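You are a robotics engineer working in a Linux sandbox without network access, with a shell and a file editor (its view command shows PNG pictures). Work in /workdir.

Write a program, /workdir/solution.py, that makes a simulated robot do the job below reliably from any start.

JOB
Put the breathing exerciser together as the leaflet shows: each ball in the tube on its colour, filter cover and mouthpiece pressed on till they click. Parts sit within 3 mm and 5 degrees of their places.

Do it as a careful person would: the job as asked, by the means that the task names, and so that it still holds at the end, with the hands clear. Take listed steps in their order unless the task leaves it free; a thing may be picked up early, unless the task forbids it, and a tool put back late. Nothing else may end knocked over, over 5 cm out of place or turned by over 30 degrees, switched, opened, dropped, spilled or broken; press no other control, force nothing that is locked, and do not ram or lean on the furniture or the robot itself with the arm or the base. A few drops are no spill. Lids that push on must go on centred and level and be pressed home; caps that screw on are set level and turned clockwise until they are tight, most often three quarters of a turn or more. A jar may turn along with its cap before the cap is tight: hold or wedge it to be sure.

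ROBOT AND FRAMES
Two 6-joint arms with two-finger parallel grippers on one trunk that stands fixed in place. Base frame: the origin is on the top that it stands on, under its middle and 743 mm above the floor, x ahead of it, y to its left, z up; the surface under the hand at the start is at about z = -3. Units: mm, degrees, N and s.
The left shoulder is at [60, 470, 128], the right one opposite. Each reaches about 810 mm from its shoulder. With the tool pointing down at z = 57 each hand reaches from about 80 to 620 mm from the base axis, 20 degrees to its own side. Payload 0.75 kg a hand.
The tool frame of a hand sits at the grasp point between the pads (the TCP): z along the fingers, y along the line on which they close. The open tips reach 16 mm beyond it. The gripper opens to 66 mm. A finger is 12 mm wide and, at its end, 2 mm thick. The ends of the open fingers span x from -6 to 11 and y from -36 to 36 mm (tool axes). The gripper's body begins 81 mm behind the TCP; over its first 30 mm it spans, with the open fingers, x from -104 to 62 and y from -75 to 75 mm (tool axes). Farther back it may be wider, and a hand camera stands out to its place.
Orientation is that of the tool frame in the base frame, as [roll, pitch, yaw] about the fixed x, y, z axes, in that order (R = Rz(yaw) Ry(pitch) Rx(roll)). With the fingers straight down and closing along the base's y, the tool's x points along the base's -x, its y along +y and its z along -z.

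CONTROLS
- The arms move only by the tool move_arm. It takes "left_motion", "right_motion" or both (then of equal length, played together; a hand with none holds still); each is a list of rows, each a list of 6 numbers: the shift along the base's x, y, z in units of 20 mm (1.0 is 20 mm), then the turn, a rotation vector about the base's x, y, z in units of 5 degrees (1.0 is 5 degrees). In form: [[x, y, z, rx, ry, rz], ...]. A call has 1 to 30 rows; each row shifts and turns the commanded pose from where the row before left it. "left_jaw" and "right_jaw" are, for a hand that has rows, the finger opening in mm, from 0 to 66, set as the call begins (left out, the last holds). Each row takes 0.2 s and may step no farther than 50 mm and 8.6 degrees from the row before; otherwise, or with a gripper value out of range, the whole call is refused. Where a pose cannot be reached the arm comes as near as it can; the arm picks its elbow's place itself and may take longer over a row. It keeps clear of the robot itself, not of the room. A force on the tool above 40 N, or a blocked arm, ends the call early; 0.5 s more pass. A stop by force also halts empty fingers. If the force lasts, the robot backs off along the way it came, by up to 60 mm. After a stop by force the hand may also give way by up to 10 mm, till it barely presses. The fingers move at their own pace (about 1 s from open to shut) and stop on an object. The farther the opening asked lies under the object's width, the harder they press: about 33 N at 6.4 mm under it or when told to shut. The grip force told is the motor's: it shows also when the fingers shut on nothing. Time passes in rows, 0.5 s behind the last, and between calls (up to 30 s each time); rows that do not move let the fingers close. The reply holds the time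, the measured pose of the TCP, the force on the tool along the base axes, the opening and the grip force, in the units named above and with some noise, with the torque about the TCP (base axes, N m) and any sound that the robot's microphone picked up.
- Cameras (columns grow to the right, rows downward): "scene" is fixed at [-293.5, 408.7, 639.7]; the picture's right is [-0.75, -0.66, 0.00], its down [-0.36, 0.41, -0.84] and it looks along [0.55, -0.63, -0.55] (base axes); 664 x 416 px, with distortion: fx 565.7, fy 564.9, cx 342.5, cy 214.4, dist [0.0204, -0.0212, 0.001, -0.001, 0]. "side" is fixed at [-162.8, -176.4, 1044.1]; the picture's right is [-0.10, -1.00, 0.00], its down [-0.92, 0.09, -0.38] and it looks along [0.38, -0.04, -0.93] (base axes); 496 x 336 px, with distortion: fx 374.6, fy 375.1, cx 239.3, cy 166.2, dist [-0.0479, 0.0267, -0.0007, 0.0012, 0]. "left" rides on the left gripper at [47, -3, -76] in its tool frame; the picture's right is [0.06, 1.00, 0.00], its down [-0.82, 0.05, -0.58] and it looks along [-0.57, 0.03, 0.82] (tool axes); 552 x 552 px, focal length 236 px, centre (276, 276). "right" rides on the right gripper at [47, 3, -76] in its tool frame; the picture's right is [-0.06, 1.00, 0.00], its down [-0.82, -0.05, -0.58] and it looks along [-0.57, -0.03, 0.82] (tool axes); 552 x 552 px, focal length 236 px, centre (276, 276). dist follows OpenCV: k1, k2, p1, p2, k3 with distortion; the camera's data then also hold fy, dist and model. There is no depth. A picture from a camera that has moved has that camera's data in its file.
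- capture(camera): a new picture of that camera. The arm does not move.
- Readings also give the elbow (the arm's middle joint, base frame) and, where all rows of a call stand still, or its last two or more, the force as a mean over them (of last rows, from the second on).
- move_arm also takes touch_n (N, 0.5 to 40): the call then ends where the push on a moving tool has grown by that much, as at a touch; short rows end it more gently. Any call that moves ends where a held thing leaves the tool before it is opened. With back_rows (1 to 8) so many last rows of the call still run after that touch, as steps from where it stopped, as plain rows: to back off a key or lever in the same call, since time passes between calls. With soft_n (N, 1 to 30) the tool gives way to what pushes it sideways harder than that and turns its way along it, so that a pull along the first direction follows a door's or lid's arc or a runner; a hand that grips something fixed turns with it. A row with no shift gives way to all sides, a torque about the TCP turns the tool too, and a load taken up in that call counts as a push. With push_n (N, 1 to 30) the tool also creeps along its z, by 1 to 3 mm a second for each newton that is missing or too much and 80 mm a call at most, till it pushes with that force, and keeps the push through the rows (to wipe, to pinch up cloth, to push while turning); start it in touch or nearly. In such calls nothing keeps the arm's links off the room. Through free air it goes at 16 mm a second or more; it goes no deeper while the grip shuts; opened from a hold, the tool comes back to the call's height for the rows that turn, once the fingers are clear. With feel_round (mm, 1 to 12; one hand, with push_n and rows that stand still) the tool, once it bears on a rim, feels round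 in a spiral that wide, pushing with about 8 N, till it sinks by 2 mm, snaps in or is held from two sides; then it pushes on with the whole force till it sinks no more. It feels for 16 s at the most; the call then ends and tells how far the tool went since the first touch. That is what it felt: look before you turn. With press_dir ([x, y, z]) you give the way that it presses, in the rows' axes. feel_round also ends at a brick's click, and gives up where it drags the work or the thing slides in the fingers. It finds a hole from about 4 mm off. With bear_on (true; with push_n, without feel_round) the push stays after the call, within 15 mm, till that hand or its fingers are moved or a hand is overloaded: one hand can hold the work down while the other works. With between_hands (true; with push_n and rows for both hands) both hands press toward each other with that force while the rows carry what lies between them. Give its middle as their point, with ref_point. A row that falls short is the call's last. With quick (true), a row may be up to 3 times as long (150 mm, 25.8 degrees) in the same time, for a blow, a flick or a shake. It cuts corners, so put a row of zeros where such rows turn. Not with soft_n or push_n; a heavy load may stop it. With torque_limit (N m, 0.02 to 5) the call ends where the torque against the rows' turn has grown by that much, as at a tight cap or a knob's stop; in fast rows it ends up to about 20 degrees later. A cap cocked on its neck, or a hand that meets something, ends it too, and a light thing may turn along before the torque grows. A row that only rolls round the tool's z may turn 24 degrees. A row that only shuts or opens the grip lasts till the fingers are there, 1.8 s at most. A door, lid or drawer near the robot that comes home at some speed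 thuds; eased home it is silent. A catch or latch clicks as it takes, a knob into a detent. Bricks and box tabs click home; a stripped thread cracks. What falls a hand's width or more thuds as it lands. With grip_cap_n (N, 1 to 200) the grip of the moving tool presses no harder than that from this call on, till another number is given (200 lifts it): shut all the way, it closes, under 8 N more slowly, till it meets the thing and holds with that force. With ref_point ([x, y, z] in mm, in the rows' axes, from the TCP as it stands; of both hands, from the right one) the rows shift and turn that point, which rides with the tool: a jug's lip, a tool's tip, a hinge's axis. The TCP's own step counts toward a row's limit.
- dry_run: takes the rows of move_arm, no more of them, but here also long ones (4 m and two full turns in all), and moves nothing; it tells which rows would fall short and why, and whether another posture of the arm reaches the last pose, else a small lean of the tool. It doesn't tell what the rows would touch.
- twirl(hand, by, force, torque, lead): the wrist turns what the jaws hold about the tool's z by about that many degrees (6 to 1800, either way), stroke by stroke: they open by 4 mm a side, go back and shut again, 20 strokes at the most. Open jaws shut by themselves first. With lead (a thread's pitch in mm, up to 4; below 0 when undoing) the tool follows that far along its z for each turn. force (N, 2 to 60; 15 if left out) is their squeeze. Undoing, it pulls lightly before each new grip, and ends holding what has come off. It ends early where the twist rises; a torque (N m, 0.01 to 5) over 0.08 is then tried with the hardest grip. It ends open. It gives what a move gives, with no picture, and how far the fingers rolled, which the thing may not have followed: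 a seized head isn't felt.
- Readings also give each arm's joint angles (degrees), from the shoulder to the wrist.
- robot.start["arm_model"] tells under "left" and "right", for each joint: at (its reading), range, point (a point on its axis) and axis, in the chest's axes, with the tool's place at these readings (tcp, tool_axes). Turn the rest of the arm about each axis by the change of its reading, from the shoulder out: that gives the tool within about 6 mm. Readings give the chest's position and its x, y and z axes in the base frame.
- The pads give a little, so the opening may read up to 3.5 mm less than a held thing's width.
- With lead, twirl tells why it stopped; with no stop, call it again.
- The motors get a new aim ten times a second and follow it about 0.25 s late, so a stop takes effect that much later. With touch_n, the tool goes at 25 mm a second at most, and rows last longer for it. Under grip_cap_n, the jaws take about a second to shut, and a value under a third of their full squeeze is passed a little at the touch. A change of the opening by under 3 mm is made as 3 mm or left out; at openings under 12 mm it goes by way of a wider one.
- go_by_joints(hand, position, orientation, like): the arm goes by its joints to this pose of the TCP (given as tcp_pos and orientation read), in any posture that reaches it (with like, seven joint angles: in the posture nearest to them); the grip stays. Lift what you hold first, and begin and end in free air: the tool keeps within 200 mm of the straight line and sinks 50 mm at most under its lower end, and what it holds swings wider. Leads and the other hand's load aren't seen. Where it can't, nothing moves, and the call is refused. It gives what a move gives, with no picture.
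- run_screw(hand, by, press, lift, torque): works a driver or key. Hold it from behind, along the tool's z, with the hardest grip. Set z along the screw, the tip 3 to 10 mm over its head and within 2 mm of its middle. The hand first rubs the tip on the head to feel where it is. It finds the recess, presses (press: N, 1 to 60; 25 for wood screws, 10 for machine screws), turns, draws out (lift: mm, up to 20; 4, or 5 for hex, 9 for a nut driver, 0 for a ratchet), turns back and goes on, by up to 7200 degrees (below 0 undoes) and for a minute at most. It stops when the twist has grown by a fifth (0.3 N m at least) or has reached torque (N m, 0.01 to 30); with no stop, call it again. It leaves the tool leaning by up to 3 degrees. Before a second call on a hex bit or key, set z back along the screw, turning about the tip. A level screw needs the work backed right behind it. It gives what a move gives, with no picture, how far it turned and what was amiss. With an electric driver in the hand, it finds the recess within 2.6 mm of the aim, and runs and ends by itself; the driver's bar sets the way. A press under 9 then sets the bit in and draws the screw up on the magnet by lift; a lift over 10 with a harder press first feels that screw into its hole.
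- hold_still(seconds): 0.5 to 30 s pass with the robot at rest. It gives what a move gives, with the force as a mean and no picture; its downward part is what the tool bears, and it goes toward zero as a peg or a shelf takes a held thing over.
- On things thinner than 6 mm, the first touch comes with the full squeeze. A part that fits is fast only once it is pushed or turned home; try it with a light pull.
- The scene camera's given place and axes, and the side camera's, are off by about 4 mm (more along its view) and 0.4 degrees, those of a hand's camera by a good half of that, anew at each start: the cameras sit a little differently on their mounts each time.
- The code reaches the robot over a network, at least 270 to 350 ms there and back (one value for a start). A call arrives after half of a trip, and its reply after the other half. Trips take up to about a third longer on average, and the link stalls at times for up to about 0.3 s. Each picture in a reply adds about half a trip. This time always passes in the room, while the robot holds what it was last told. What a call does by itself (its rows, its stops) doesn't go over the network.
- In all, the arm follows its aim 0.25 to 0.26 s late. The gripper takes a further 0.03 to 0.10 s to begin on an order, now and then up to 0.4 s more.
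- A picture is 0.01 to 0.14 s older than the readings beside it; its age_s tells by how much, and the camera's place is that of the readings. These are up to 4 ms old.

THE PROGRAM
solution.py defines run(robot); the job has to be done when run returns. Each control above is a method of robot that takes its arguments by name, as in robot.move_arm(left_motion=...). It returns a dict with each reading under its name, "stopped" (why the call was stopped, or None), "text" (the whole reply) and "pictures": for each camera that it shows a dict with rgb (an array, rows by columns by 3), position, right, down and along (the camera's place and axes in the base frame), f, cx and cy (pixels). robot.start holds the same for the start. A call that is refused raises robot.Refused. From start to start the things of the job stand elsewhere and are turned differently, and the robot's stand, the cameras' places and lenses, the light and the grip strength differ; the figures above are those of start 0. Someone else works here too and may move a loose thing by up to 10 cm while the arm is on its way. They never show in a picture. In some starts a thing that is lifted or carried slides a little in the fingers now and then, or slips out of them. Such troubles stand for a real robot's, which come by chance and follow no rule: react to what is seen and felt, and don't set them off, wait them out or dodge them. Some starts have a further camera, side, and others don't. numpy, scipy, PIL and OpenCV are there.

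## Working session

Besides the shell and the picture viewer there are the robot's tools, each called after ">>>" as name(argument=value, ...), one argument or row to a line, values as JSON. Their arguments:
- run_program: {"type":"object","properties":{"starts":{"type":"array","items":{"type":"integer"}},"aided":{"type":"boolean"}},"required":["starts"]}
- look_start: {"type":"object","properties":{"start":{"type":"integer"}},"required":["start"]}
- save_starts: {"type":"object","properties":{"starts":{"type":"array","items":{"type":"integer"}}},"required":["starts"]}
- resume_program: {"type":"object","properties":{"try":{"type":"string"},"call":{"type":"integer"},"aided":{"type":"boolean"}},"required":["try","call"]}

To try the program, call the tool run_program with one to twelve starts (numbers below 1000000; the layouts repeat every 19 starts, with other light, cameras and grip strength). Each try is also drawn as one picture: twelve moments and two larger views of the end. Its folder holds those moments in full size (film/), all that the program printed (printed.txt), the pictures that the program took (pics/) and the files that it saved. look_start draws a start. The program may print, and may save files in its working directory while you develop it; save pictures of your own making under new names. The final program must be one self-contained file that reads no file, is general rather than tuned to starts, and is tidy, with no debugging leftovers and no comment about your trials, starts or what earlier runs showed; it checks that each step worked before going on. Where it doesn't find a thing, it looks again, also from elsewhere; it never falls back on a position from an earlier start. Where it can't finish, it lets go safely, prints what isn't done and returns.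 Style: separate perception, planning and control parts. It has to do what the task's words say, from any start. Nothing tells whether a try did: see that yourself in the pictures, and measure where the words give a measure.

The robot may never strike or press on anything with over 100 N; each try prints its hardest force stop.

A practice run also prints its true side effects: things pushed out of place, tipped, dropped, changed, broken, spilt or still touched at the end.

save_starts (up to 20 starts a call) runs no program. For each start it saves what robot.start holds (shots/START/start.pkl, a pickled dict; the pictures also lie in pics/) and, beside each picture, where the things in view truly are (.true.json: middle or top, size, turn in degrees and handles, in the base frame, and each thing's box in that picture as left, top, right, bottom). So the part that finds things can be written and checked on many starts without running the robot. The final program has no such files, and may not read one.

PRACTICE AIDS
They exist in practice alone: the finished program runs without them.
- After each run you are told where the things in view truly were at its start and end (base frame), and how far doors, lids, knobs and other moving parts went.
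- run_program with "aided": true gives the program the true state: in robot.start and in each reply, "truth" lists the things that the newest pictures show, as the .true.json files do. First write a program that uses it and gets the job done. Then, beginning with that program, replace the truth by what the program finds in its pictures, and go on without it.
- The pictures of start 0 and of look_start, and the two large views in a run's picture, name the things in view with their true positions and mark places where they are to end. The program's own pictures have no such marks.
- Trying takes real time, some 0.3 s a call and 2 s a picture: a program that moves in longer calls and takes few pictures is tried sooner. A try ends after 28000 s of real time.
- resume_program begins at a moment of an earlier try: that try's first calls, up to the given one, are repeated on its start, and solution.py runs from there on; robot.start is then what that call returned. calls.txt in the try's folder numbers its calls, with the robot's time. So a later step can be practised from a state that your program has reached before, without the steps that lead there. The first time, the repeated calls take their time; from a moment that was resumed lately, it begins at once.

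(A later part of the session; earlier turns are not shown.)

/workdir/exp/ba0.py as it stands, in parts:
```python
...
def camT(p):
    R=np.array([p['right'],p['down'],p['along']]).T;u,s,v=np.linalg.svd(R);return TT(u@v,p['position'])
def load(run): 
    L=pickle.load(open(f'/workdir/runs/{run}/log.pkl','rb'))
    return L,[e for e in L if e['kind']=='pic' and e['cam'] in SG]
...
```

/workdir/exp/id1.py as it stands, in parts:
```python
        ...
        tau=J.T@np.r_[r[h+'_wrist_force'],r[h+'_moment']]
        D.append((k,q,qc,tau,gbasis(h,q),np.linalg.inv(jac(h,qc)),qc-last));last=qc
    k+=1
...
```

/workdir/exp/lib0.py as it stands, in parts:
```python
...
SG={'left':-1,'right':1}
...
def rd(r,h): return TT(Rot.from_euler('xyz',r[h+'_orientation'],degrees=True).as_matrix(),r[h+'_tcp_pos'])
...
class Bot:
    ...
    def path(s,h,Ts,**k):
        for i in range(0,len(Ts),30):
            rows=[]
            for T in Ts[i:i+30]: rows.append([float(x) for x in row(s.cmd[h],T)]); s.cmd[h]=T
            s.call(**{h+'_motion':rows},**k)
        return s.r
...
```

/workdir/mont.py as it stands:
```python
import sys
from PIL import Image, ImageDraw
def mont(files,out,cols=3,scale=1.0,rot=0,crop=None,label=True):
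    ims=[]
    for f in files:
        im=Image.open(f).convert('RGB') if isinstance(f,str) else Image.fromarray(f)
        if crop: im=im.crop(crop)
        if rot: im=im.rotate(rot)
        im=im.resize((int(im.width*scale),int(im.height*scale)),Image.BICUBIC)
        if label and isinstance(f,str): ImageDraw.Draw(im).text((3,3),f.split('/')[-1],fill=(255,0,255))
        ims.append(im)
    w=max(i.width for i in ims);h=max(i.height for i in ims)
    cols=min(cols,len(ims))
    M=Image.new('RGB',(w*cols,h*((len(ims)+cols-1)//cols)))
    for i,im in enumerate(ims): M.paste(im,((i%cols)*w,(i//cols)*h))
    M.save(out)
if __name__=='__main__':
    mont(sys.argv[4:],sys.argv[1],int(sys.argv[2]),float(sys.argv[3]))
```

```bash
cd /workdir && sed -i 's|np.linalg.inv(jac(h,qc)),qc-last|np.linalg.inv(jac(h,qc))@np.block([[np.eye(3),np.zeros((3,3))],[np.zeros((3,3)),e["cmd"][h][:3,:3]]]),qc-last|' exp/id1.py && python3 exp/id1.py | head -40;  sed -n '1,47p' runs/005_start18/printed.txt | cut -c1-250 | awk -F'err' '{print $2}'
```

```text
[[ 0.     0.     0.     0.     0.    -0.054  0.   ]
 [ 0.986  0.863 -0.108 -0.02   0.012 -0.744  0.   ]
 [ 0.     0.     0.441  0.272 -0.015 -0.442  0.   ]
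 [ 0.     0.     0.     0.431  0.011 -0.18   0.   ]
 [ 0.     0.     0.     0.107  0.014 -0.211  0.   ]
 [ 0.     0.     0.     0.    -0.081 -0.19   0.   ]]
[[-0.7  0.5  9.6  1.1 -0.8 -0. ]
 [-1.3 -0.6  5.8 -0.7 -0.6 -0. ]
 [ 0.8 -0.1  9.4  1.  -0.7  0.1]
 [ 0.9  0.3  7.4 -0.7 -0.9  0. ]
 [ 0.4  0.4  7.7  0.8 -0.8 -0. ]
 [ 0.8  0.5  7.1 -1.  -0.5  0. ]
 [ 0.2 -0.2  8.2  0.8 -0.6  0. ]
 [ 0.  -0.   6.5 -0.8 -0.6 -0. ]
 [-0.2 -0.7  8.8  1.  -0.7 -0.1]
 [-0.7 -0.6  5.6 -0.6 -0.6  0. ]
 [ 0.8  0.   9.7  1.1 -0.8 -0.2]
 [-0.3 -0.6  6.5 -0.7 -0.6 -0. ]]
[np.float64(0.152), np.float64(0.205), np.float64(0.291), np.float64(0.167), np.float64(0.244), np.float64(0.199)] [np.float64(0.16), np.float64(0.37), np.float64(0.733), np.float64(0.187), np.float64(0.363), np.float64(0.428)]
[[ 0.     0.     0.     0.     0.    -0.054  0.001]
 [ 1.064  0.895 -0.144  0.057  0.008 -0.725 -0.083]
 [ 0.     0.     0.453  0.2   -0.008 -0.301  0.078]
 [ 0.     0.     0.     0.429  0.007 -0.178  0.042]
 [ 0.     0.     0.     0.1    0.01  -0.237  0.024]
 [ 0.     0.     0.     0.    -0.08  -0.192 -0.168]]
[[-0.7  0.6  9.5  1.1 -0.8 -0. ]
 [-1.3 -0.6  5.8 -0.7 -0.6 -0. ]
 [ 0.8  0.   9.5  1.  -0.7  0. ]
 [ 1.   0.3  7.3 -0.7 -0.9  0. ]
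 [ 0.3  0.4  7.8  0.8 -0.8 -0. ]
 [ 0.9  0.6  7.1 -1.  -0.5  0. ]
 [ 0.2 -0.2  8.3  0.8 -0.6  0. ]
 [ 0.1 -0.   6.5 -0.8 -0.6 -0. ]
 [-0.2 -0.6  8.8  1.  -0.7 -0.1]
 [-0.7 -0.7  5.6 -0.6 -0.6  0. ]
 [ 0.7  0.1  9.7  1.1 -0.8 -0.2]
 [-0.2 -0.6  6.5 -0.7 -0.6 -0. ]]
[np.float64(0.157), np.float64(0.208), np.float64(0.289), np.float64(0.166), np.float64(0.235), np.float64(0.199)] [np.float64(0.16), np.float64(0.364), np.float64(0.722), np.float64(0.187), np.float64(0.365), np.float64(0.428)]
[ 0.48 -0.25  0.24 -0.82  1.12 -0.18] [-44.  48. -37. -33. -14.  23.] [-0.79  0.68  2.3   0.44  1.63 -0.01]
[ 0.47 -0.05 -0.87 -1.02  1.57 -0.08] [-12.   3.   1.  11. -12.   9.] [ 0.09 -0.7  -0.03 -0.05  0.37  0.01]
 [-0.33 -0.8  -0.25  0.78  0.13 -0.83] [0.4 0.8 6.1] [-0.2, -1.1, 0.8] [-0.22 -0.45 -0.18 -0.17 -0.04 -0.05]
 [-0.79 -1.17 -0.28  0.96  0.41 -1.38] [ 1.1 -1.5  8.3] [0.3, 0.0, 1.5] [-0.05 -0.68 -0.72 -0.05 -0.27 -0.02]
 [-1.11 -1.31 -0.13  1.    0.32 -1.72] [ 1.8 -3.2  8.4] [0.1, -0.3, 1.8] [-0.1  -0.79 -0.72 -0.11 -0.23 -0.02]
 [-0.82 -1.04 -0.57  1.01  0.68 -1.53] [ 1.6 -1.1  9. ] [1.6, 0.2, 1.7] [-0.28 -0.63 -1.02 -0.1  -0.4   0.  ]
 [-0.55 -0.97 -0.64  0.71  0.57 -0.88] [-0.7  0.3  6.6] [0.6, 0.2, 1.5] [-0.07 -0.7  -0.84  0.   -0.36  0.  ]
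 [-0.75 -1.17 -0.35  1.    0.35 -1.1 ] [-3.6  0.   3.9] [0.8, -0.5, 1.8] [-0.26 -0.7  -0.76 -0.21 -0.22 -0.05]
 [-0.75 -1.21 -0.42  0.86  0.46 -1.09] [-5.8  0.   2.1] [-0.1, 0.1, 1.7] [ 0.05 -0.72 -0.67  0.02 -0.19 -0.01]
 [-0.58 -1.19 -0.49  0.66  0.4  -0.9 ] [-8.1  1.   0. ] [0.8, 0.0, 1.7] [-0.19 -0.71 -0.86 -0.12 -0.32  0.01]
 [-0.67 -1.16 -0.49  0.91  0.47 -0.96] [-10.9   1.4  -2.5] [1.3, 0.1, 0.4] [-0.25 -0.27 -0.59 -0.1  -0.36 -0.  ]
 [-0.62 -1.15 -0.44  0.69  0.52 -0.77] [-13.5   1.1  -5.2] [1.0, -0.3, 1.2] [-0.3  -0.5  -0.65 -0.14 -0.25  0.01]
 [-0.67 -1.32 -0.27  0.88  0.41 -0.78] [-16.6   1.3  -7.3] [1.1, 0.6, 1.1] [-0.06 -0.48 -0.82 -0.1  -0.38 -0.03]
 [-0.71 -1.29 -0.27  0.67  0.4  -0.89] [-18.6   0.9  -9.8] [1.0, -0.3, 1.3] [-0.3  -0.56 -0.71 -0.16 -0.28  0.  ]
 [-0.38 -1.03 -0.04  0.93  0.7  -0.57] [-19.6   1.3 -10.3] [-0.2, -1.6, 0.6] [-0.39 -0.35  0.02 -0.15  0.05  0.03]
 [-0.32 -0.78  0.15  0.83  0.8  -0.98] [-18.2   0.2 -10.5] [1.2, 2.0, 1.4] [ 0.22 -0.31 -0.93  0.24 -0.29  0.04]
 [-0.46 -0.57  0.19  0.98  0.98 -1.01] [-16.1  -0.8  -9.7] [-2.5, -1.3, -2.5] [ 0.22  0.75  1.52  0.03  0.51 -0.04]
 [-0.45 -0.39  0.33  1.06  1.1  -1.15] [-14.7  -1.6  -9.3] [-0.9, -1.7, -2.1] [-0.29  0.79  1.26 -0.12  0.47  0.05]
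 [-0.69 -0.19  0.43  1.18  1.03 -1.37] [-11.8  -2.9  -8.7] [-0.1, -0.2, -1.9] [-0.02  0.77  0.78 -0.1   0.23 -0.01]
 [-0.48 -0.21  0.52  0.92  0.87 -1.17] [-9.5 -2.8 -6.7] [0.6, 1.0, -3.1] [0.14 1.21 0.79 0.1  0.05 0.01]
 [-0.53 -0.09  0.43  1.04  1.06 -1.3 ] [-7.2 -3.2 -4.7] [0.6, 0.1, -3.3] [-0.06  1.22  0.97 -0.1   0.1  -0.04]
 [-0.64  0.03  0.23  1.31  1.12 -1.47] [-4.1 -2.9 -2. ] [0.5, 0.1, -3.5] [-0.08  1.26  1.03 -0.08  0.09 -0.  ]
 [-0.42 -0.02  0.37  0.95  0.96 -1.22] [-1.9 -3.2  0. ] [0.9, -0.1, -2.4] [-0.17  0.99  0.73 -0.07  0.13 -0.03]
 [-0.56  0.07  0.18  1.19  1.16 -1.49] [ 0.9 -3.5  2.8] [-0.3, 0.2, -3.0] [ 0.17  1.16  1.12 -0.01  0.26 -0.05]
 [-0.37 -0.1   0.44  0.83  0.76 -0.98] [ 3.3 -3.9  5. ] [0.8, 0.1, -3.0] [-0.14  1.22  0.93 -0.03  0.16  0.01]
 [-0.48  0.04  0.43  1.16  1.01 -1.26] [ 4.9 -4.5  6.5] [-0.1, 0.4, -3.0] [ 0.14  1.16  1.04  0.    0.21 -0.02]
 [-0.53 -0.19  0.47  1.34  0.8  -1.35] [ 7.6 -4.5 10.3] [1.0, 0.5, -0.9] [-0.1   0.5   0.14 -0.02 -0.01  0.03]
 [-0.33 -0.05  0.28  1.24  0.8  -1.14] [10.3 -3.7 13. ] [-0.9, -0.4, -3.4] [0.03 1.12 1.34 0.06 0.28 0.04]
 [-0.37  0.07  0.41  1.18  0.9  -1.06] [12.1 -5.1 13.9] [-0.5, 0.5, -2.7] [0.19 1.01 0.99 0.16 0.21 0.05]
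 [-0.35  0.08  0.5   1.07  0.88 -1.11] [14.3 -6.  15.9] [0.7, -0.8, -3.2] [-0.39  1.29  1.2  -0.13  0.3   0.03]
 [-0.51 -0.12  0.28  0.86  0.7  -1.26] [14.2 -5.8 16. ] [1.6, 1.2, -0.5] [ 0.    0.39 -0.23 -0.02 -0.18  0.  ]
 [-0.64 -0.27  0.03  0.87  0.54 -1.4 ] [13.7 -4.9 15.9] [0.7, 1.0, -1.6] [ 0.19  0.44  0.06  0.03 -0.29 -0.06]
 [-0.52 -0.54 -0.07  0.82  0.36 -1.26] [11.8 -3.3 15.8] [4.7, 1.3, 1.1] [-0.55 -0.29 -1.66 -0.31 -0.92 -0.06]
 [-0.74 -0.68 -0.35  1.01  0.67 -1.15] [10.1 -3.2 15.5] [0.7, 0.3, -0.5] [-0.04  0.03 -0.21 -0.07 -0.28 -0.03]
 [-0.76 -0.9  -0.34  1.04  0.51 -1.08] [ 8.1 -2.5 14.4] [1.4, 1.4, 1.4] [ 0.11 -0.65 -1.23  0.01 -0.64 -0.02]
 [-0.53 -1.12 -0.26  0.8   0.33 -0.72] [ 5.4 -1.4 12.9] [1.5, 0.6, 2.5] [-0.18 -0.88 -1.31 -0.04 -0.45  0.03]
 [-0.75 -1.11 -0.43  1.11  0.38 -1.06] [ 3.8 -0.8 11.3] [1.0, 0.2, 2.3] [-0.12 -0.87 -1.11 -0.13 -0.37 -0.04]
 [-0.75 -1.3  -0.38  0.86  0.45 -1.2 ] [ 1.4 -1.3  9.6] [0.4, -0.5, 1.3] [-0.23 -0.63 -0.61 -0.1  -0.24  0.01]
 [-0.45 -0.16  0.54  1.36  0.87 -1.32] [-5.5 -2.4 -2.4] [0.1, 0.1, -2.4] [-0.    0.96  0.85  0.06  0.2   0.02]
 [-0.13 -0.27  0.18  1.05  0.98 -0.87] [-4.9 -0.7  0.1] [1.4, 1.2, -1.9] [ 0.05  0.81  0.2  -0.02 -0.14 -0.02]
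 [-0.44 -0.81 -0.1   1.08  0.66 -1.25] [-1.8 -0.6  5. ] [1.5, 1.2, 1.4] [-0.02 -0.3  -0.85  0.09 -0.26  0.04]
 [-0.42 -0.59  0.41  1.13  0.54 -1.03] [-3.7 -1.7  1. ] [-1.6, -0.1, -1.5] [0.27 0.41 0.78 0.18 0.22 0.04]
 [-0.39 -0.48 -0.05  0.84  0.98 -1.14] [-2.6 -1.7  2.6] [2.0, 2.0, -0.2] [ 0.17  0.24 -0.62 -0.02 -0.38 -0.06]
 [-0.73 -0.99 -0.49  0.95  0.36 -1.52] [ 1.9 -0.4  8.5] [0.8, 0.8, 0.7] [ 0.07 -0.36 -0.69 -0.02 -0.38 -0.03]
 [-0.6  -1.07 -0.55  0.7   0.54 -1.26] [ 1.6 -0.6  9.1] [1.3, 0.3, 0.7] [-0.17 -0.41 -0.77 -0.16 -0.45 -0.04]
 [-0.33 -0.67  0.14  0.88  0.63 -0.72] [-2.7 -1.2  2.9] [-0.5, 0.3, -1.2] [ 0.15  0.32  0.36  0.05 -0.    0.02]
 [-0.58 -0.61  0.19  0.82  0.55 -0.94] [-1.7 -2.5  2.3] [-1.1, 0.0, -2.0] [ 0.26  0.52  0.74  0.02  0.09 -0.05]
 [-0.49 -0.85 -0.01  0.93  0.73 -0.82] [-1.9 -1.6  4.7] [0.3, 1.0, 0.0] [ 0.22  0.04 -0.21  0.12 -0.13 -0.01]
 [-0.43 -0.83 -0.03  0.81  0.77 -0.7 ] [-1.9 -1.6  4.7] [-0.8, -0.6, -0.8] [-0.    0.18  0.47  0.04  0.14  0.02]
```

```bash
cd /workdir && cut -c1-220 runs/006_start18/printed.txt; python3 - <<'E'
import glob
from mont import mont
f=sorted(glob.glob('runs/004_start1/pics/*.png'))
print([x.split('/')[-1][:-4] for x in f])
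E
cat exp/e2.py
```

```text
zero mean [-1.8  -2.3  -2.5   1.09  1.1  -0.02] sd [0. 0. 0. 0. 0. 0.] y [-2.3 -2.3 -2.3 -2.3] 9.7
tiny mean [-1.8  -2.3  -2.49  1.09  1.1  -0.02] sd [0.   0.   0.03 0.   0.   0.  ] y [-2.3 -2.3 -2.3 -2.3 -2.3 -2.3 -2.3 -2.3] 19.4
0.3 mean [-1.73 -2.14 -2.9   1.09  1.   -0.02] sd [0.07 0.05 0.   0.   0.   0.  ] y [-2.2 -2.2 -2.2 -2.1 -2.1 -2.1 -2.1 -2.1] 35.7
2 mean [-1.59 -1.58 -3.09  1.09  0.9   0.01] sd [0.17 0.11 0.06 0.   0.05 0.04] y [-1.7 -1.7 -1.6 -1.6 -1.6 -1.6 -1.4 -1.4] 51.6
20 mean [-0.81 -1.44  2.91  1.08  0.2   0.09] sd [0.86 0.1  1.28 0.   0.17 0.  ] y [-1.5 -1.4 -1.3 -1.5 -1.5 -1.4 -1.3 -1.6] 67.7
20+still mean [-1.57 -1.24  2.14  1.11  0.3   0.15] sd [0.62 0.14 0.84 0.04 0.12 0.04] y [-1.4 -1.4 -1.1 -1.4 -1.2 -1.2 -1.  -1.2] 87.0
20 in 10 mean [-1.04 -1.05  3.82  1.18  0.06  0.11] sd [0.37 0.17 0.83 0.   0.07 0.  ] y [-1.1 -1.2 -1.1 -1.3 -1.  -1.  -1.  -0.7] 117.6
20 touch mean [-1.34 -0.42  3.15  1.18  0.12  0.11] sd [0.5  0.1  0.59 0.   0.12 0.  ] y [-0.3 -0.5 -0.4 -0.6 -0.5 -0.4 -0.3 -0.4] 143.3
20 soft mean [-0.79 -0.56  3.79  1.18  0.01  0.11] sd [0.23 0.09 0.39 0.   0.03 0.  ] y [-0.5 -0.5 -0.7 -0.7 -0.5 -0.5 -0.6 -0.5] 159.4
20 quick mean [-0.54  0.12  4.31  1.18 -0.04  0.2 ] sd [0.59 0.33 0.8  0.   0.12 0.03] y [-0.6 -0.2  0.4  0.4  0.4  0.2  0.1  0.3] 175.6
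100 mean [-0.05 -0.12  5.99  1.18 -0.19  0.11] sd [0.91 0.49 1.05 0.   0.09 0.11] y [ 0.5  0.4  0.3  0.2 -0.7 -0.7 -0.4 -0.6] 194.9
100,2 mean [-0.2  -0.69  5.59  1.16 -0.26  0.01] sd [0.7  0.29 1.02 0.04 0.07 0.09] y [-0.5 -0.7 -0.4 -0.7 -1.1 -1.2 -0.5 -0.4] 222.4
100+2 mean [-0.96 -0.7   5.42  1.17 -0.28  0.05] sd [0.96 0.12 0.86 0.03 0.04 0.1 ] y [-0.8 -0.7 -0.8 -0.7 -0.7 -0.7 -0.8 -0.4] 243.2
y+ mean [-0.85  1.56  4.29  1.18 -0.17  0.21] sd [0.31 0.52 0.73 0.   0.07 0.  ] y [1.4 2.3 1.4 0.5 2.  2.  1.4 1.5] 259.3
y- mean [-1.23 -1.39  3.28  1.18 -0.1   0.21] sd [0.1  0.37 0.08 0.   0.   0.  ] y [-1.2 -1.8 -1.  -0.8 -1.6 -1.2 -1.6 -1.9] 275.4
['000_left', '000_right', '000_scene', '000_side', '002_left', '005_right', '007_right', '009_right', '012_right', '014_right', '017_right', '019_left', '022_left', '024_left', '027_left', '029_left', '037_right', '039_right', '042_right', '044_right', '046_right', '049_right', '051_left', '054_left', '056_left', '059_left', '061_left', '069_right', '072_right', '074_right', '076_right', '079_right', '081_right', '084_left', '086_left', '089_left', '091_left', '094_left', '101_right', '104_right', '106_right', '108_right', '111_right', '113_right', '115_left', '118_left', '120_left', '122_left', '125_left', '134_left', '136_left', '138_left', '140_left', '143_left', '145_left', '147_left', '151_left', '153_left', '155_left', '158_left', '160_left', '162_left', '164_left', '168_left', '170_left', '172_left', '174_left', '176_left', '179_left', '181_left', '182_right']
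import os
OFF={'left':np.radians([1.6,-0.42,0.0,-2.6,3.3,1.3]),'right':np.radians([-0.7,-0.3,-0.5,4.45,-0.3,2.5])}
def rdg(h,T): return fk(h,ik(h,T)-OFF[h])
def tool(az,tilt,roll,p): return TT(Rz(np.radians(az))@Ry(np.radians(180-tilt))@Rz(np.radians(roll)),p)
def run(robot):
    print(os.cpu_count(),os.getcwd(),os.path.exists('/workdir/exp'))
    t=time.time();a=np.random.rand(1500,1500).astype('f');a@a;print('mm',time.time()-t,cv2.getNumThreads())
    b=Bot(robot);tr={t['name']:t for t in robot.start['truth']}
    def go(h,T,**k): return b.goj(h,rdg(h,T),**k)
    def gl(h,T,**k): return b.gol(h,rdg(h,T),**k)
    def jaw(h,g,**k):
        r=b.path(h,[b.cmd[h]],**{h+'_jaw':g},**k);print('jaw',g,r[h+'_finger_gap'],r[h+'_grasp_force'],r['t'])
    h='right'
    go('left',tool(-70,40,0,[330,70,170]));b.cap('left')
    for name,yaw,z in (('filter cover',0,22),('filter',0,20),('top bridge',35,19),('mouthpiece',61,19)):
        c=tr[name]['centre'];
        go(h,tool(yaw,0,0,[c[0],c[1],150]),right_jaw=66);b.cap(h)
        go(h,tool(yaw,30,0,[c[0]-10,c[1],80]));b.cap(h)
        go(h,tool(yaw,0,0,[c[0],c[1],75]));b.cap(h)
        gl(h,tool(yaw,0,0,[c[0],c[1],z]),step=10);b.cap(h)
        jaw(h,0);b.cap(h)
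        gl(h,tool(yaw,0,0,[c[0],c[1],150]));b.cap(h)
        for tilt,roll in((0,0),(0,90),(0,165),(50,90),(50,0)):
            go(h,tool(65,tilt,roll,[360,-30 if tilt else -60,170 if tilt else 110]));b.cap('left')
        print(name,[t for t in b.log[-1]['truth'] if t['name']==name],b.r['right_tcp_pos'])
        go(h,tool(yaw,0,0,[c[0],c[1],150]))
        gl(h,tool(yaw,0,0,[c[0],c[1],z]),step=10)
        jaw(h,66)
        gl(h,tool(yaw,0,0,[c[0],c[1],150]))
    go('left',tool(-70,40,0,[300,140,230]))
    for g in (66,0):
      for roll in (-165,-90,-45,0,45,90,135):
        go(h,tool(65,0,roll,[360,-70,90]),right_jaw=g);b.cap('left')
    go(h,tool(30,0,0,[330,-170,100]))
    go('left',tool(-30,0,0,[306,283,200]));b.cap('left')
    go('left',tool(-30,0,0,[306,283,130]));b.cap('left')
    gl('left',tool(-30,0,0,[306,283,85]));b.cap('left');jaw('left',0);b.cap('left')
    gl('left',tool(-30,0,0,[306,283,230]));b.cap('left')
    go('left',tool(-70,0,0,[230,-40,200]));b.cap('left')
    go('left',tool(-70,0,0,[230,-40,130]));b.cap('left');b.cap('right')
    b.save()
```

```bash
cd /workdir && python3 - <<'E'
from mont import mont
p=lambda n:f'runs/004_start1/pics/{n}.png'
mont([p(n) for n in '007_right 012_right 017_right 039_right 049_right 072_right 081_right 104_right 106_right 113_right 170_left 179_left'.split()],'tmp/a.png',4,1.5,crop=(126,70,426,370))
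mont([p(n) for n in '019_left 027_left 029_left 084_left 086_left 091_left 094_left 115_left 118_left 122_left 125_left 182_right'.split()],'tmp/b.png',4,1.5,crop=(126,70,426,370))
E
```

```text
(no output)
```

View /workdir/tmp/a.png

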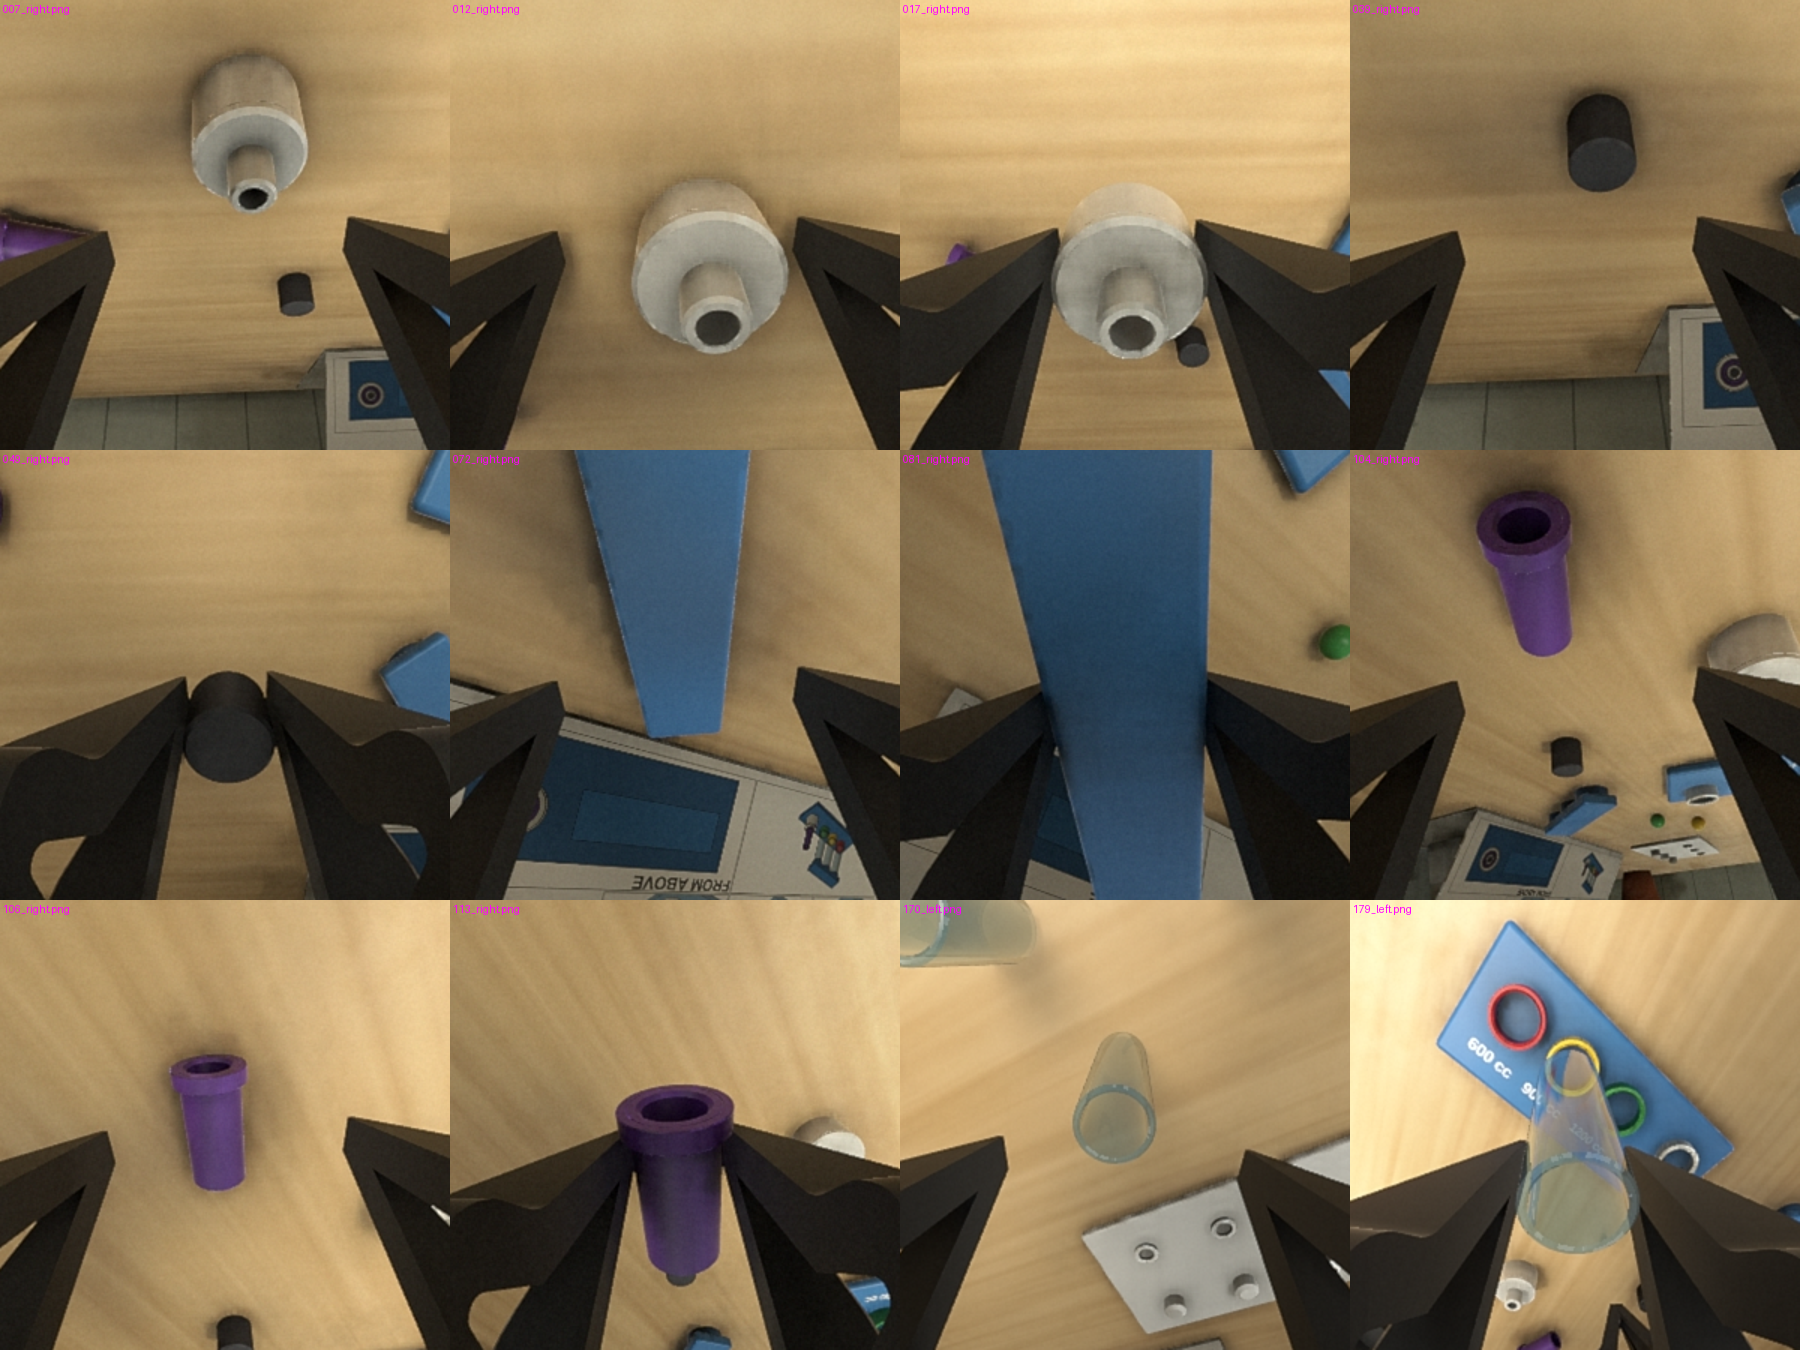

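View /workdir/tmp/b.png

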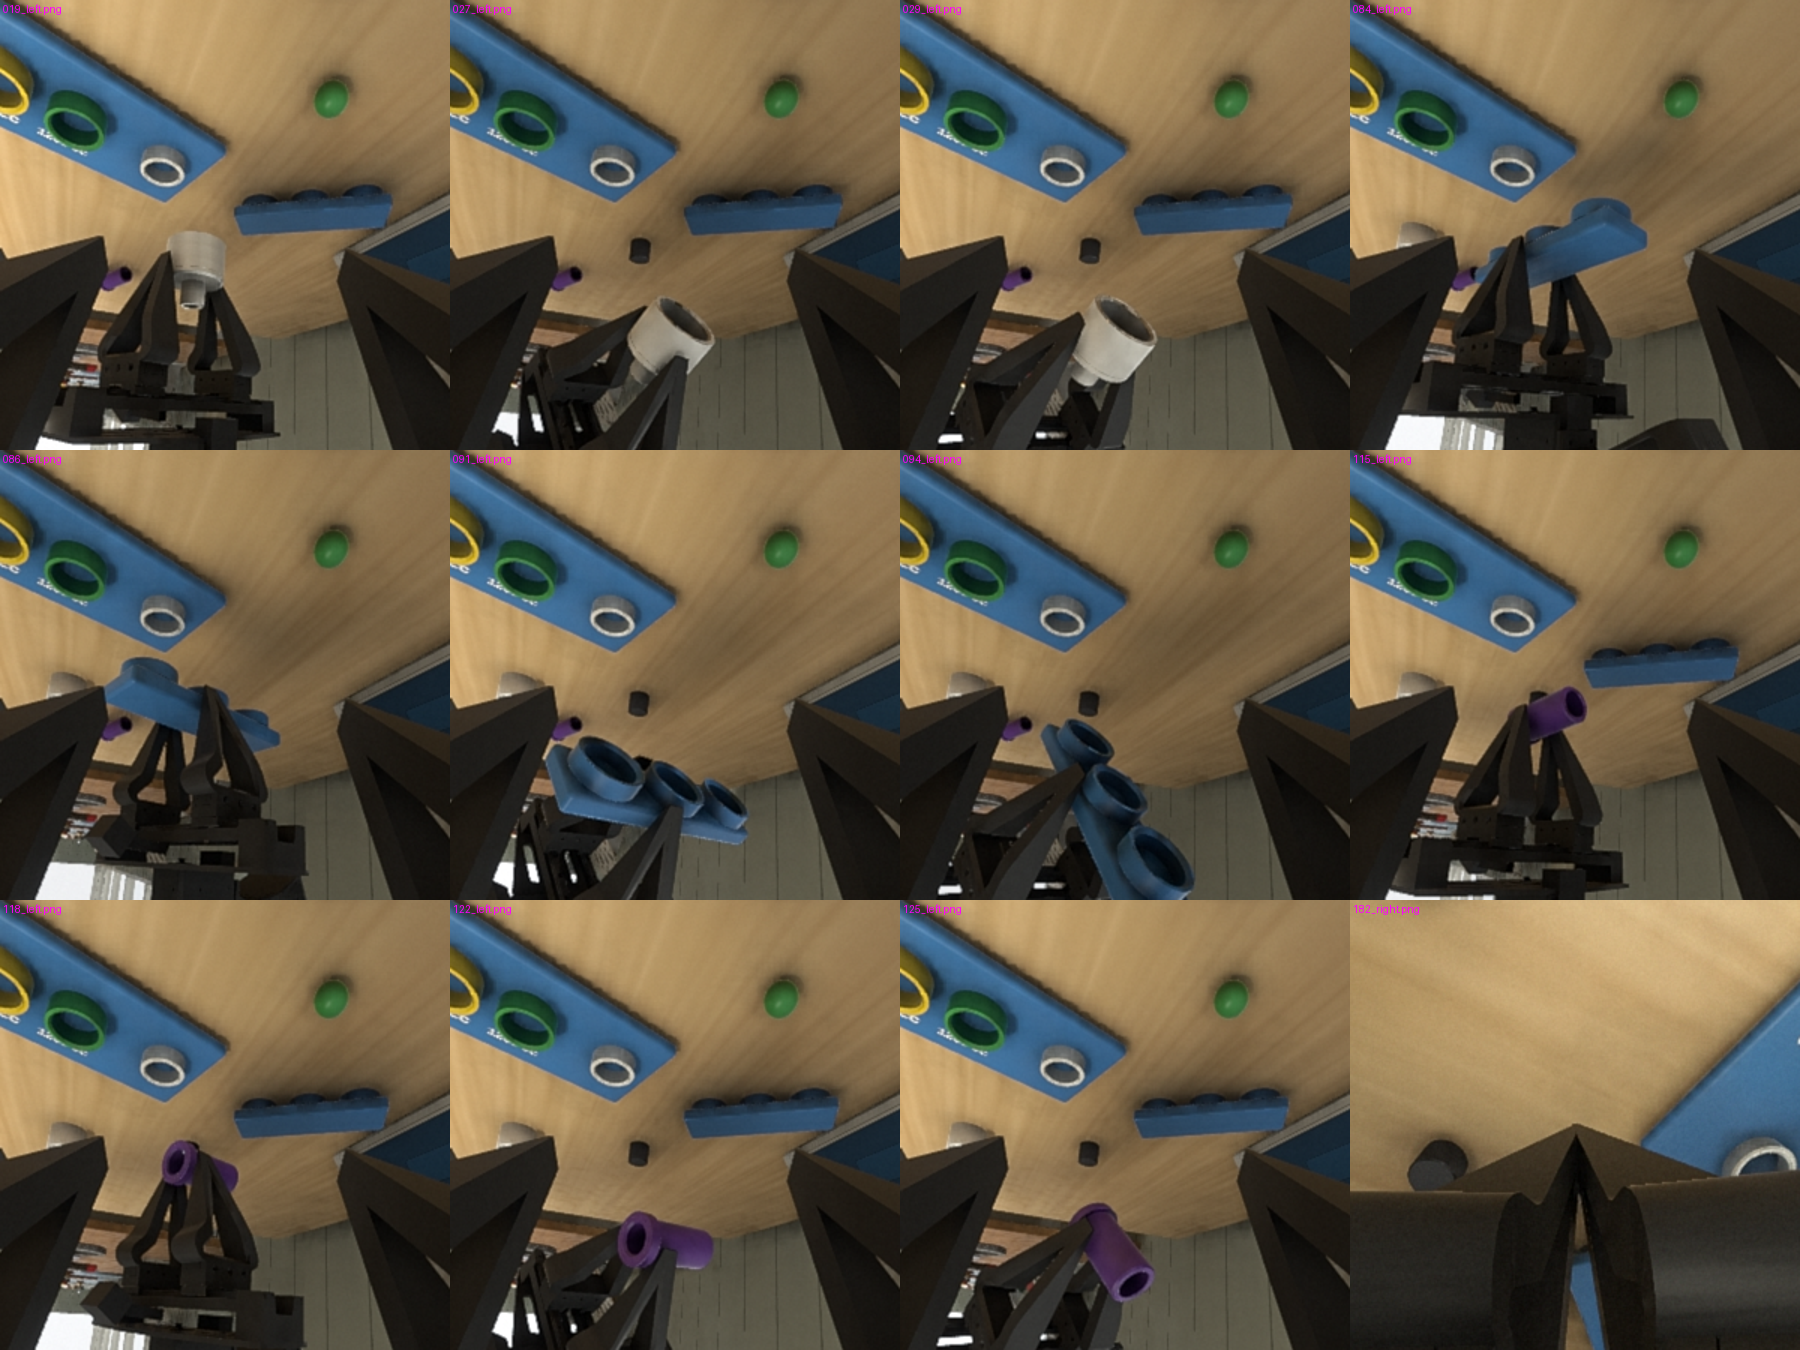

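```bash
cd /workdir && python3 - <<'E'
import sys; sys.path.insert(0,'exp')
from ba0 import *
from mont import mont
np.set_printoptions(suppress=True,linewidth=200,precision=2)
ims=[]
for s in range(20):
    r=pickle.load(open(f'shots/{s}/start.pkl','rb'));o=[]
    for h in SG:
        p=r['pictures'][h];M=np.linalg.inv(rd(r,h))@camT(p)
        o+=[M[:3,3],Rot.from_matrix(M[:3,:3]).as_euler('xyz',degrees=True),p['f'],np.array(r[h+'_tcp_pos']).round(),np.array(r[h+'_orientation']).round()]
        if s<6: ims.append(np.hstack([p['rgb'][200:270,160:220],p['rgb'][200:270,335:395]]))
    print(s,*o)
mont(ims,'tmp/a.png',4,3.5)
L,P=load('003_start2')
M=np.array([np.linalg.inv(rd(e['r'],'left'))@camT(e['pic']) for e in P if e['cam']=='left']);print(M[:,:3,3].std(0),np.median(M[:,:3,3],0))
E
```

```text
0 [ 46.44  -2.32 -75.85] [-35.11   0.04  86.55] 236.5 [288.  12. 207.] [179.  -0. 180.] [ 47.55   2.88 -74.51] [-35.12   0.07  93.39] 236.5 [ 327. -360.  301.] [-180.   -0. -180.]
1 [ 46.21  -1.98 -75.38] [-35.15  -0.08  86.55] 236.5 [343.  79. 238.] [179.  -1. 180.] [ 47.47   2.95 -74.55] [-35.2   -0.07  93.37] 236.5 [ 288. -206.  314.] [-179.   -1. -180.]
2 [ 46.24  -2.38 -75.74] [-35.09   0.06  86.58] 236.5 [341.  86. 205.] [179.  -0. 180.] [ 47.23   2.79 -74.78] [-35.08   0.11  93.47] 236.5 [ 366. -197.  206.] [-180.   -1. -180.]
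3 [ 46.35  -2.48 -75.84] [-35.06  -0.07  86.6 ] 236.5 [351.  30. 210.] [179.  -0. 180.] [ 47.54   2.93 -74.57] [-35.1   -0.01  93.42] 236.5 [ 374. -301.  242.] [-180.   -1. -180.]
4 [ 46.38  -2.34 -75.95] [-35.05   0.02  86.57] 236.5 [376. 180. 209.] [179.  -1. 180.] [ 47.72   2.8  -74.49] [-35.09  -0.02  93.41] 236.5 [ 331. -120.  233.] [-179.   -1. -180.]
5 [ 46.48  -2.63 -75.54] [-35.09   0.01  86.53] 236.5 [347. 279. 228.] [180.  -1. 180.] [ 47.67   2.92 -74.55] [-35.1   -0.02  93.4 ] 236.5 [344. -80. 233.] [-179.   -1. -180.]
6 [ 46.24  -2.08 -75.54] [-35.17   0.05  86.52] 236.5 [332. 117. 208.] [179.  -0. 180.] [ 47.34   2.85 -74.73] [-35.19   0.09  93.38] 236.5 [ 333. -117.  233.] [-179.   -0. -180.]
7 [ 46.25  -2.2  -75.84] [-35.09  -0.01  86.66] 236.5 [337. 105. 256.] [179.  -0. 180.] [ 47.37   2.99 -74.74] [-35.1    0.    93.48] 236.5 [ 371. -190.  210.] [-180.   -1. -180.]
8 [ 46.01  -2.44 -75.87] [-35.12   0.02  86.49] 236.5 [381. 167. 209.] [179.  -1. 180.] [ 47.66   3.11 -74.75] [-35.15  -0.01  93.32] 236.5 [ 263. -117.  209.] [-179.   -1. -180.]
9 [ 46.38  -2.41 -75.85] [-35.07  -0.01  86.47] 236.5 [380. 171. 212.] [179.  -1. 180.] [ 47.33   2.63 -74.63] [-35.1    0.03  93.34] 236.5 [271. -98. 270.] [-179.   -0. -180.]
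10 [ 46.47  -2.42 -75.35] [-35.18   0.01  86.63] 236.5 [331. 120. 202.] [179.  -1. 180.] [ 47.71   2.75 -74.51] [-35.14  -0.01  93.42] 236.5 [ 303. -182.  247.] [-179.   -0. -180.]
11 [ 46.38  -2.15 -75.86] [-35.13  -0.02  86.63] 236.5 [340.  90. 201.] [179.  -1. 180.] [ 47.93   3.19 -74.82] [-35.14  -0.03  93.49] 236.5 [ 280. -216.  304.] [-180.   -0. -180.]
12 [ 46.75  -2.02 -75.63] [-35.11   0.03  86.55] 236.5 [323. 142. 212.] [179.  -0. 180.] [ 47.71   3.08 -74.81] [-35.07  -0.03  93.38] 236.5 [ 312. -165.  285.] [-179.   -0. -180.]
13 [ 46.05  -2.18 -75.94] [-35.11  -0.04  86.59] 236.5 [341.  88. 210.] [179.  -0. 180.] [ 47.45   2.8  -74.62] [-35.12  -0.02  93.39] 236.5 [ 303. -180.  275.] [-179.   -0. -180.]
14 [ 46.35  -2.3  -75.64] [-35.11  -0.06  86.64] 236.5 [337. 104. 226.] [179.  -0. 180.] [ 47.67   2.85 -74.55] [-35.11  -0.04  93.45] 236.5 [ 305. -178.  244.] [-179.   -1. -180.]
15 [ 46.08  -2.25 -75.87] [-35.13  -0.02  86.49] 236.5 [347.  60. 204.] [179.  -1. 180.] [ 47.5    2.88 -74.46] [-35.14  -0.06  93.42] 236.5 [ 330. -256.  282.] [-179.   -1. -180.]
16 [ 46.15  -2.33 -75.63] [-35.08   0.07  86.52] 236.5 [307. 174. 236.] [179.  -0. 180.] [ 47.63   2.76 -74.64] [-35.06   0.09  93.45] 236.5 [272. -94. 206.] [-179.   -0. -180.]
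17 [ 46.15  -2.61 -75.34] [-35.     0.02  86.63] 236.5 [352.  29. 203.] [179.  -0. 180.] [ 47.41   3.1  -74.56] [-35.02  -0.05  93.46] 236.5 [ 320. -269.  284.] [-179.   -1. -180.]
18 [ 46.42  -2.17 -75.77] [-35.06  -0.05  86.59] 236.5 [394. 233. 208.] [179.  -1. 180.] [ 47.59   2.78 -74.28] [-35.12   0.02  93.4 ] 236.5 [346. -62. 206.] [-179.   -1. -180.]
19 [ 46.42  -2.44 -75.73] [-35.09  -0.04  86.57] 236.5 [288.  -8. 203.] [179.  -0. 180.] [ 47.64   2.66 -74.21] [-35.11  -0.05  93.36] 236.5 [ 288. -304.  292.] [-180.   -0. -180.]
[0.19 0.19 0.78] [ 46.33  -2.26 -75.82]
```

View /workdir/tmp/a.png

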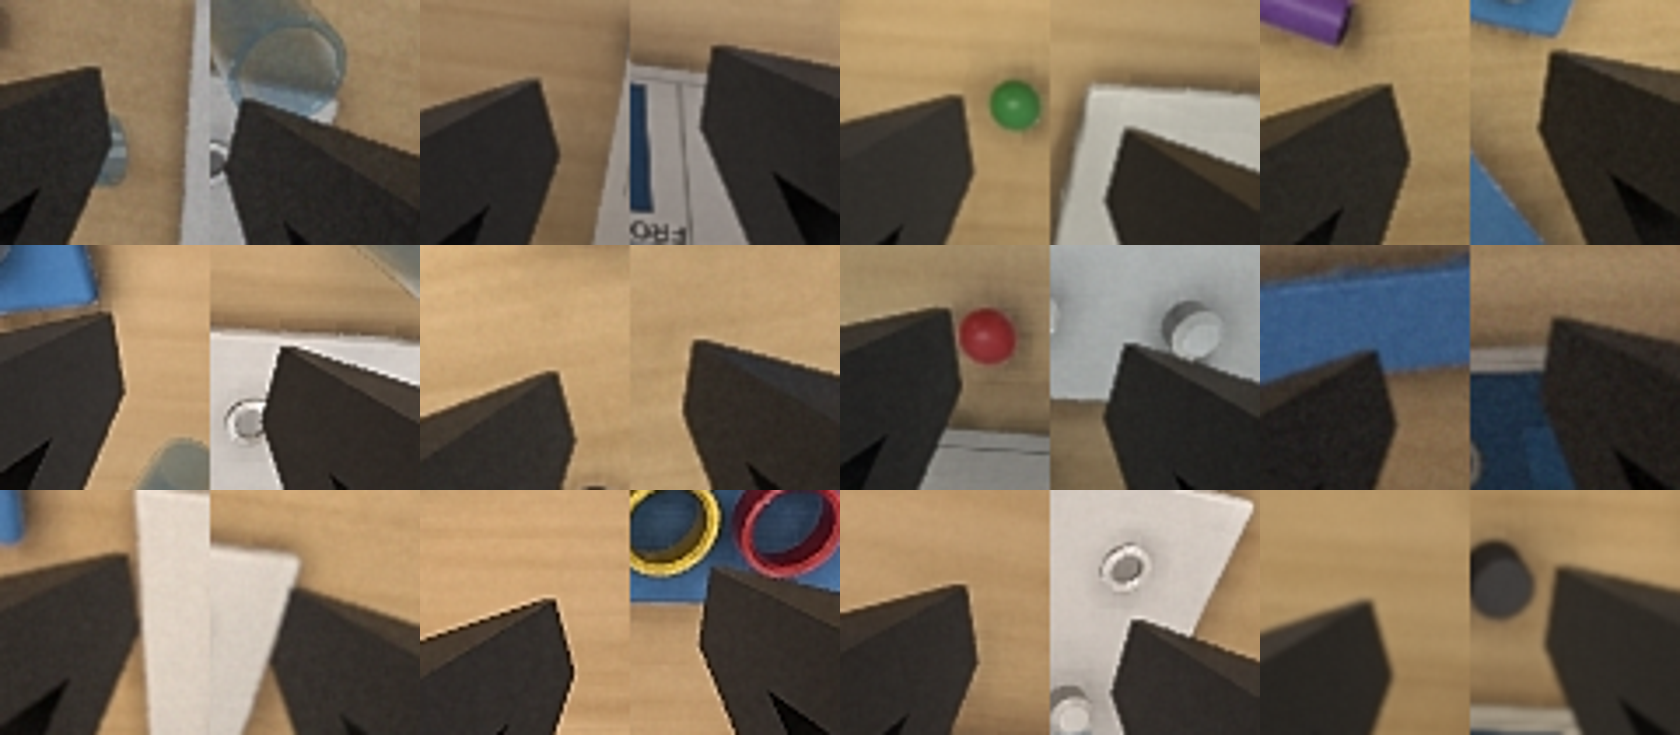

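```bash
cd /workdir && python3 - <<'E'
import sys; sys.path.insert(0,'exp')
from ba0 import *
np.set_printoptions(suppress=True,linewidth=200,precision=2)
L,P=load('003_start2')
M=np.array([np.linalg.inv(rd(e['r'],'left'))@camT(e['pic']) for e in P if e['cam']=='left']);print(M[:,:3,3].T)
L,P=load('004_start1')
for e in P[:26]: print(e['cam'],e['pic']['position'],e['pic']['along']*1000,e['r'][e['cam']+'_tcp_pos'],(np.linalg.inv(rd(e['r'],e['cam']))@camT(e['pic']))[:3,3])
E
```

```text
[[ 45.84  45.84  46.4   46.15  46.34  46.29  46.57  46.44  46.34  46.1   46.54  46.09  46.43  46.51  45.96  46.29  46.53  46.37  46.23  46.13  46.37  46.34  46.12  46.45  46.26  46.33  46.04  46.47
   46.44  46.26  46.23  46.44  46.32  45.86  46.27  46.37]
 [ -2.62  -2.2   -2.24  -2.03  -2.49  -2.22  -2.13  -2.26  -2.6   -2.66  -2.48  -2.28  -2.23  -1.91  -2.19  -2.59  -2.25  -2.06  -2.6   -2.48  -2.29  -2.26  -2.48  -2.28  -1.98  -2.38  -2.23  -2.22
   -2.14  -2.55  -2.48  -2.23  -2.43  -2.02  -2.28  -2.14]
 [-75.82 -75.86 -76.02 -75.96 -75.82 -76.08 -76.97 -75.55 -75.64 -75.8  -75.6  -75.57 -75.49 -75.83 -75.95 -75.36 -75.99 -75.65 -75.75 -75.36 -75.96 -75.85 -75.28 -75.91 -75.51 -75.66 -76.11 -75.85
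  -76.   -75.62 -75.62 -75.82 -75.73 -80.21 -75.85 -75.68]]
left [299.5 139.8 193.6] [ 347.7 -904.5 -247. ] [329.3, 60.8, 165.4] [ 45.94  -2.23 -76.21]
right [ 210.5 -263.7  220.3] [ 604.3  -41.  -795.8] [260.9, -267.4, 147.4] [ 47.74   2.74 -74.71]
right [ 170.3 -263.   119. ] [ 929.    29.4 -369. ] [250.9, -260.5, 82.8] [ 47.64   2.65 -74.4 ]
right [ 205.6 -268.5  144.8] [ 609.8  -21.2 -792.2] [256.3, -270.6, 72.5] [ 47.4    2.89 -74.48]
right [ 206.6 -267.1   96.4] [ 607.6   -7.2 -794.2] [257.2, -268.0, 24.0] [ 47.54   2.94 -74.39]
right [ 206.5 -267.3   95.7] [ 605.9   -5.4 -795.5] [256.8, -268.2, 23.1] [ 47.46   3.04 -74.43]
right [ 208.5 -265.2  215.8] [ 601.8  -42.6 -797.6] [258.3, -269.4, 142.4] [ 47.32   3.08 -75.08]
left [299.5 140.5 193.2] [ 352.5 -903.1 -245.3] [329.5, 61.1, 165.8] [ 46.53  -1.92 -76.07]
left [299.5 140.5 193.2] [ 352.5 -903.1 -245.3] [329.5, 61.1, 165.8] [ 46.53  -1.92 -76.07]
left [299.5 140.5 193.2] [ 352.5 -903.1 -245.3] [329.5, 61.1, 165.8] [ 46.53  -1.92 -76.07]
left [299.5 140.5 193.2] [ 352.5 -903.1 -245.3] [329.5, 61.1, 165.8] [ 46.53  -1.92 -76.07]
left [299.5 140.5 193.2] [ 352.5 -903.1 -245.3] [329.5, 61.1, 165.8] [ 46.53  -1.92 -76.07]
right [ 339.1 -230.6  217.4] [ 602.6  -46.9 -796.7] [389.3, -235.1, 144.7] [ 47.57   3.02 -74.52]
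right [ 301.5 -229.   114.6] [ 918.9   15.4 -394.1] [380.8, -227.8, 76.1] [ 47.2    2.75 -74.41]
right [ 337.4 -232.2  144. ] [ 599.2  -37.3 -799.7] [387.2, -236.0, 70.9] [ 47.58   3.1  -74.6 ]
right [ 339.  -231.2   92.7] [ 601.   -26.3 -798.8] [388.9, -233.6, 20.1] [ 47.52   2.65 -74.17]
right [ 338.9 -231.1   92.2] [ 599.9  -26.7 -799.6] [388.6, -233.9, 19.2] [ 47.4    3.01 -74.5 ]
right [ 341.2 -230.1  210.2] [ 586.6  -56.5 -807.9] [390.0, -235.4, 135.9] [ 47.73   3.01 -75.12]
left [299.4 140.5 193.2] [ 352.5 -903.1 -245.3] [329.5, 61.2, 165.8] [ 46.48  -2.05 -76.03]
left [299.4 140.5 193.2] [ 352.5 -903.1 -245.3] [329.5, 61.2, 165.8] [ 46.48  -2.05 -76.03]
left [299.4 140.5 193.2] [ 352.5 -903.1 -245.3] [329.5, 61.2, 165.8] [ 46.48  -2.05 -76.03]
left [299.4 140.5 193.2] [ 352.5 -903.1 -245.3] [329.5, 61.2, 165.8] [ 46.48  -2.05 -76.03]
left [299.4 140.5 193.2] [ 352.5 -903.1 -245.3] [329.5, 61.2, 165.8] [ 46.48  -2.05 -76.03]
right [ 425.9 -122.4  217.2] [ 499.   265.  -825.1] [467.6, -101.0, 142.1] [ 47.72   3.11 -74.5 ]
right [ 389.6 -142.6  105.3] [ 727.   517.6 -451.1] [452.7, -97.9, 62.1] [ 47.8    2.69 -74.52]
right [ 423.9 -124.5  142.8] [ 495.1  270.9 -825.5] [465.2, -102.5, 67.6] [ 47.6    2.95 -74.64]
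```

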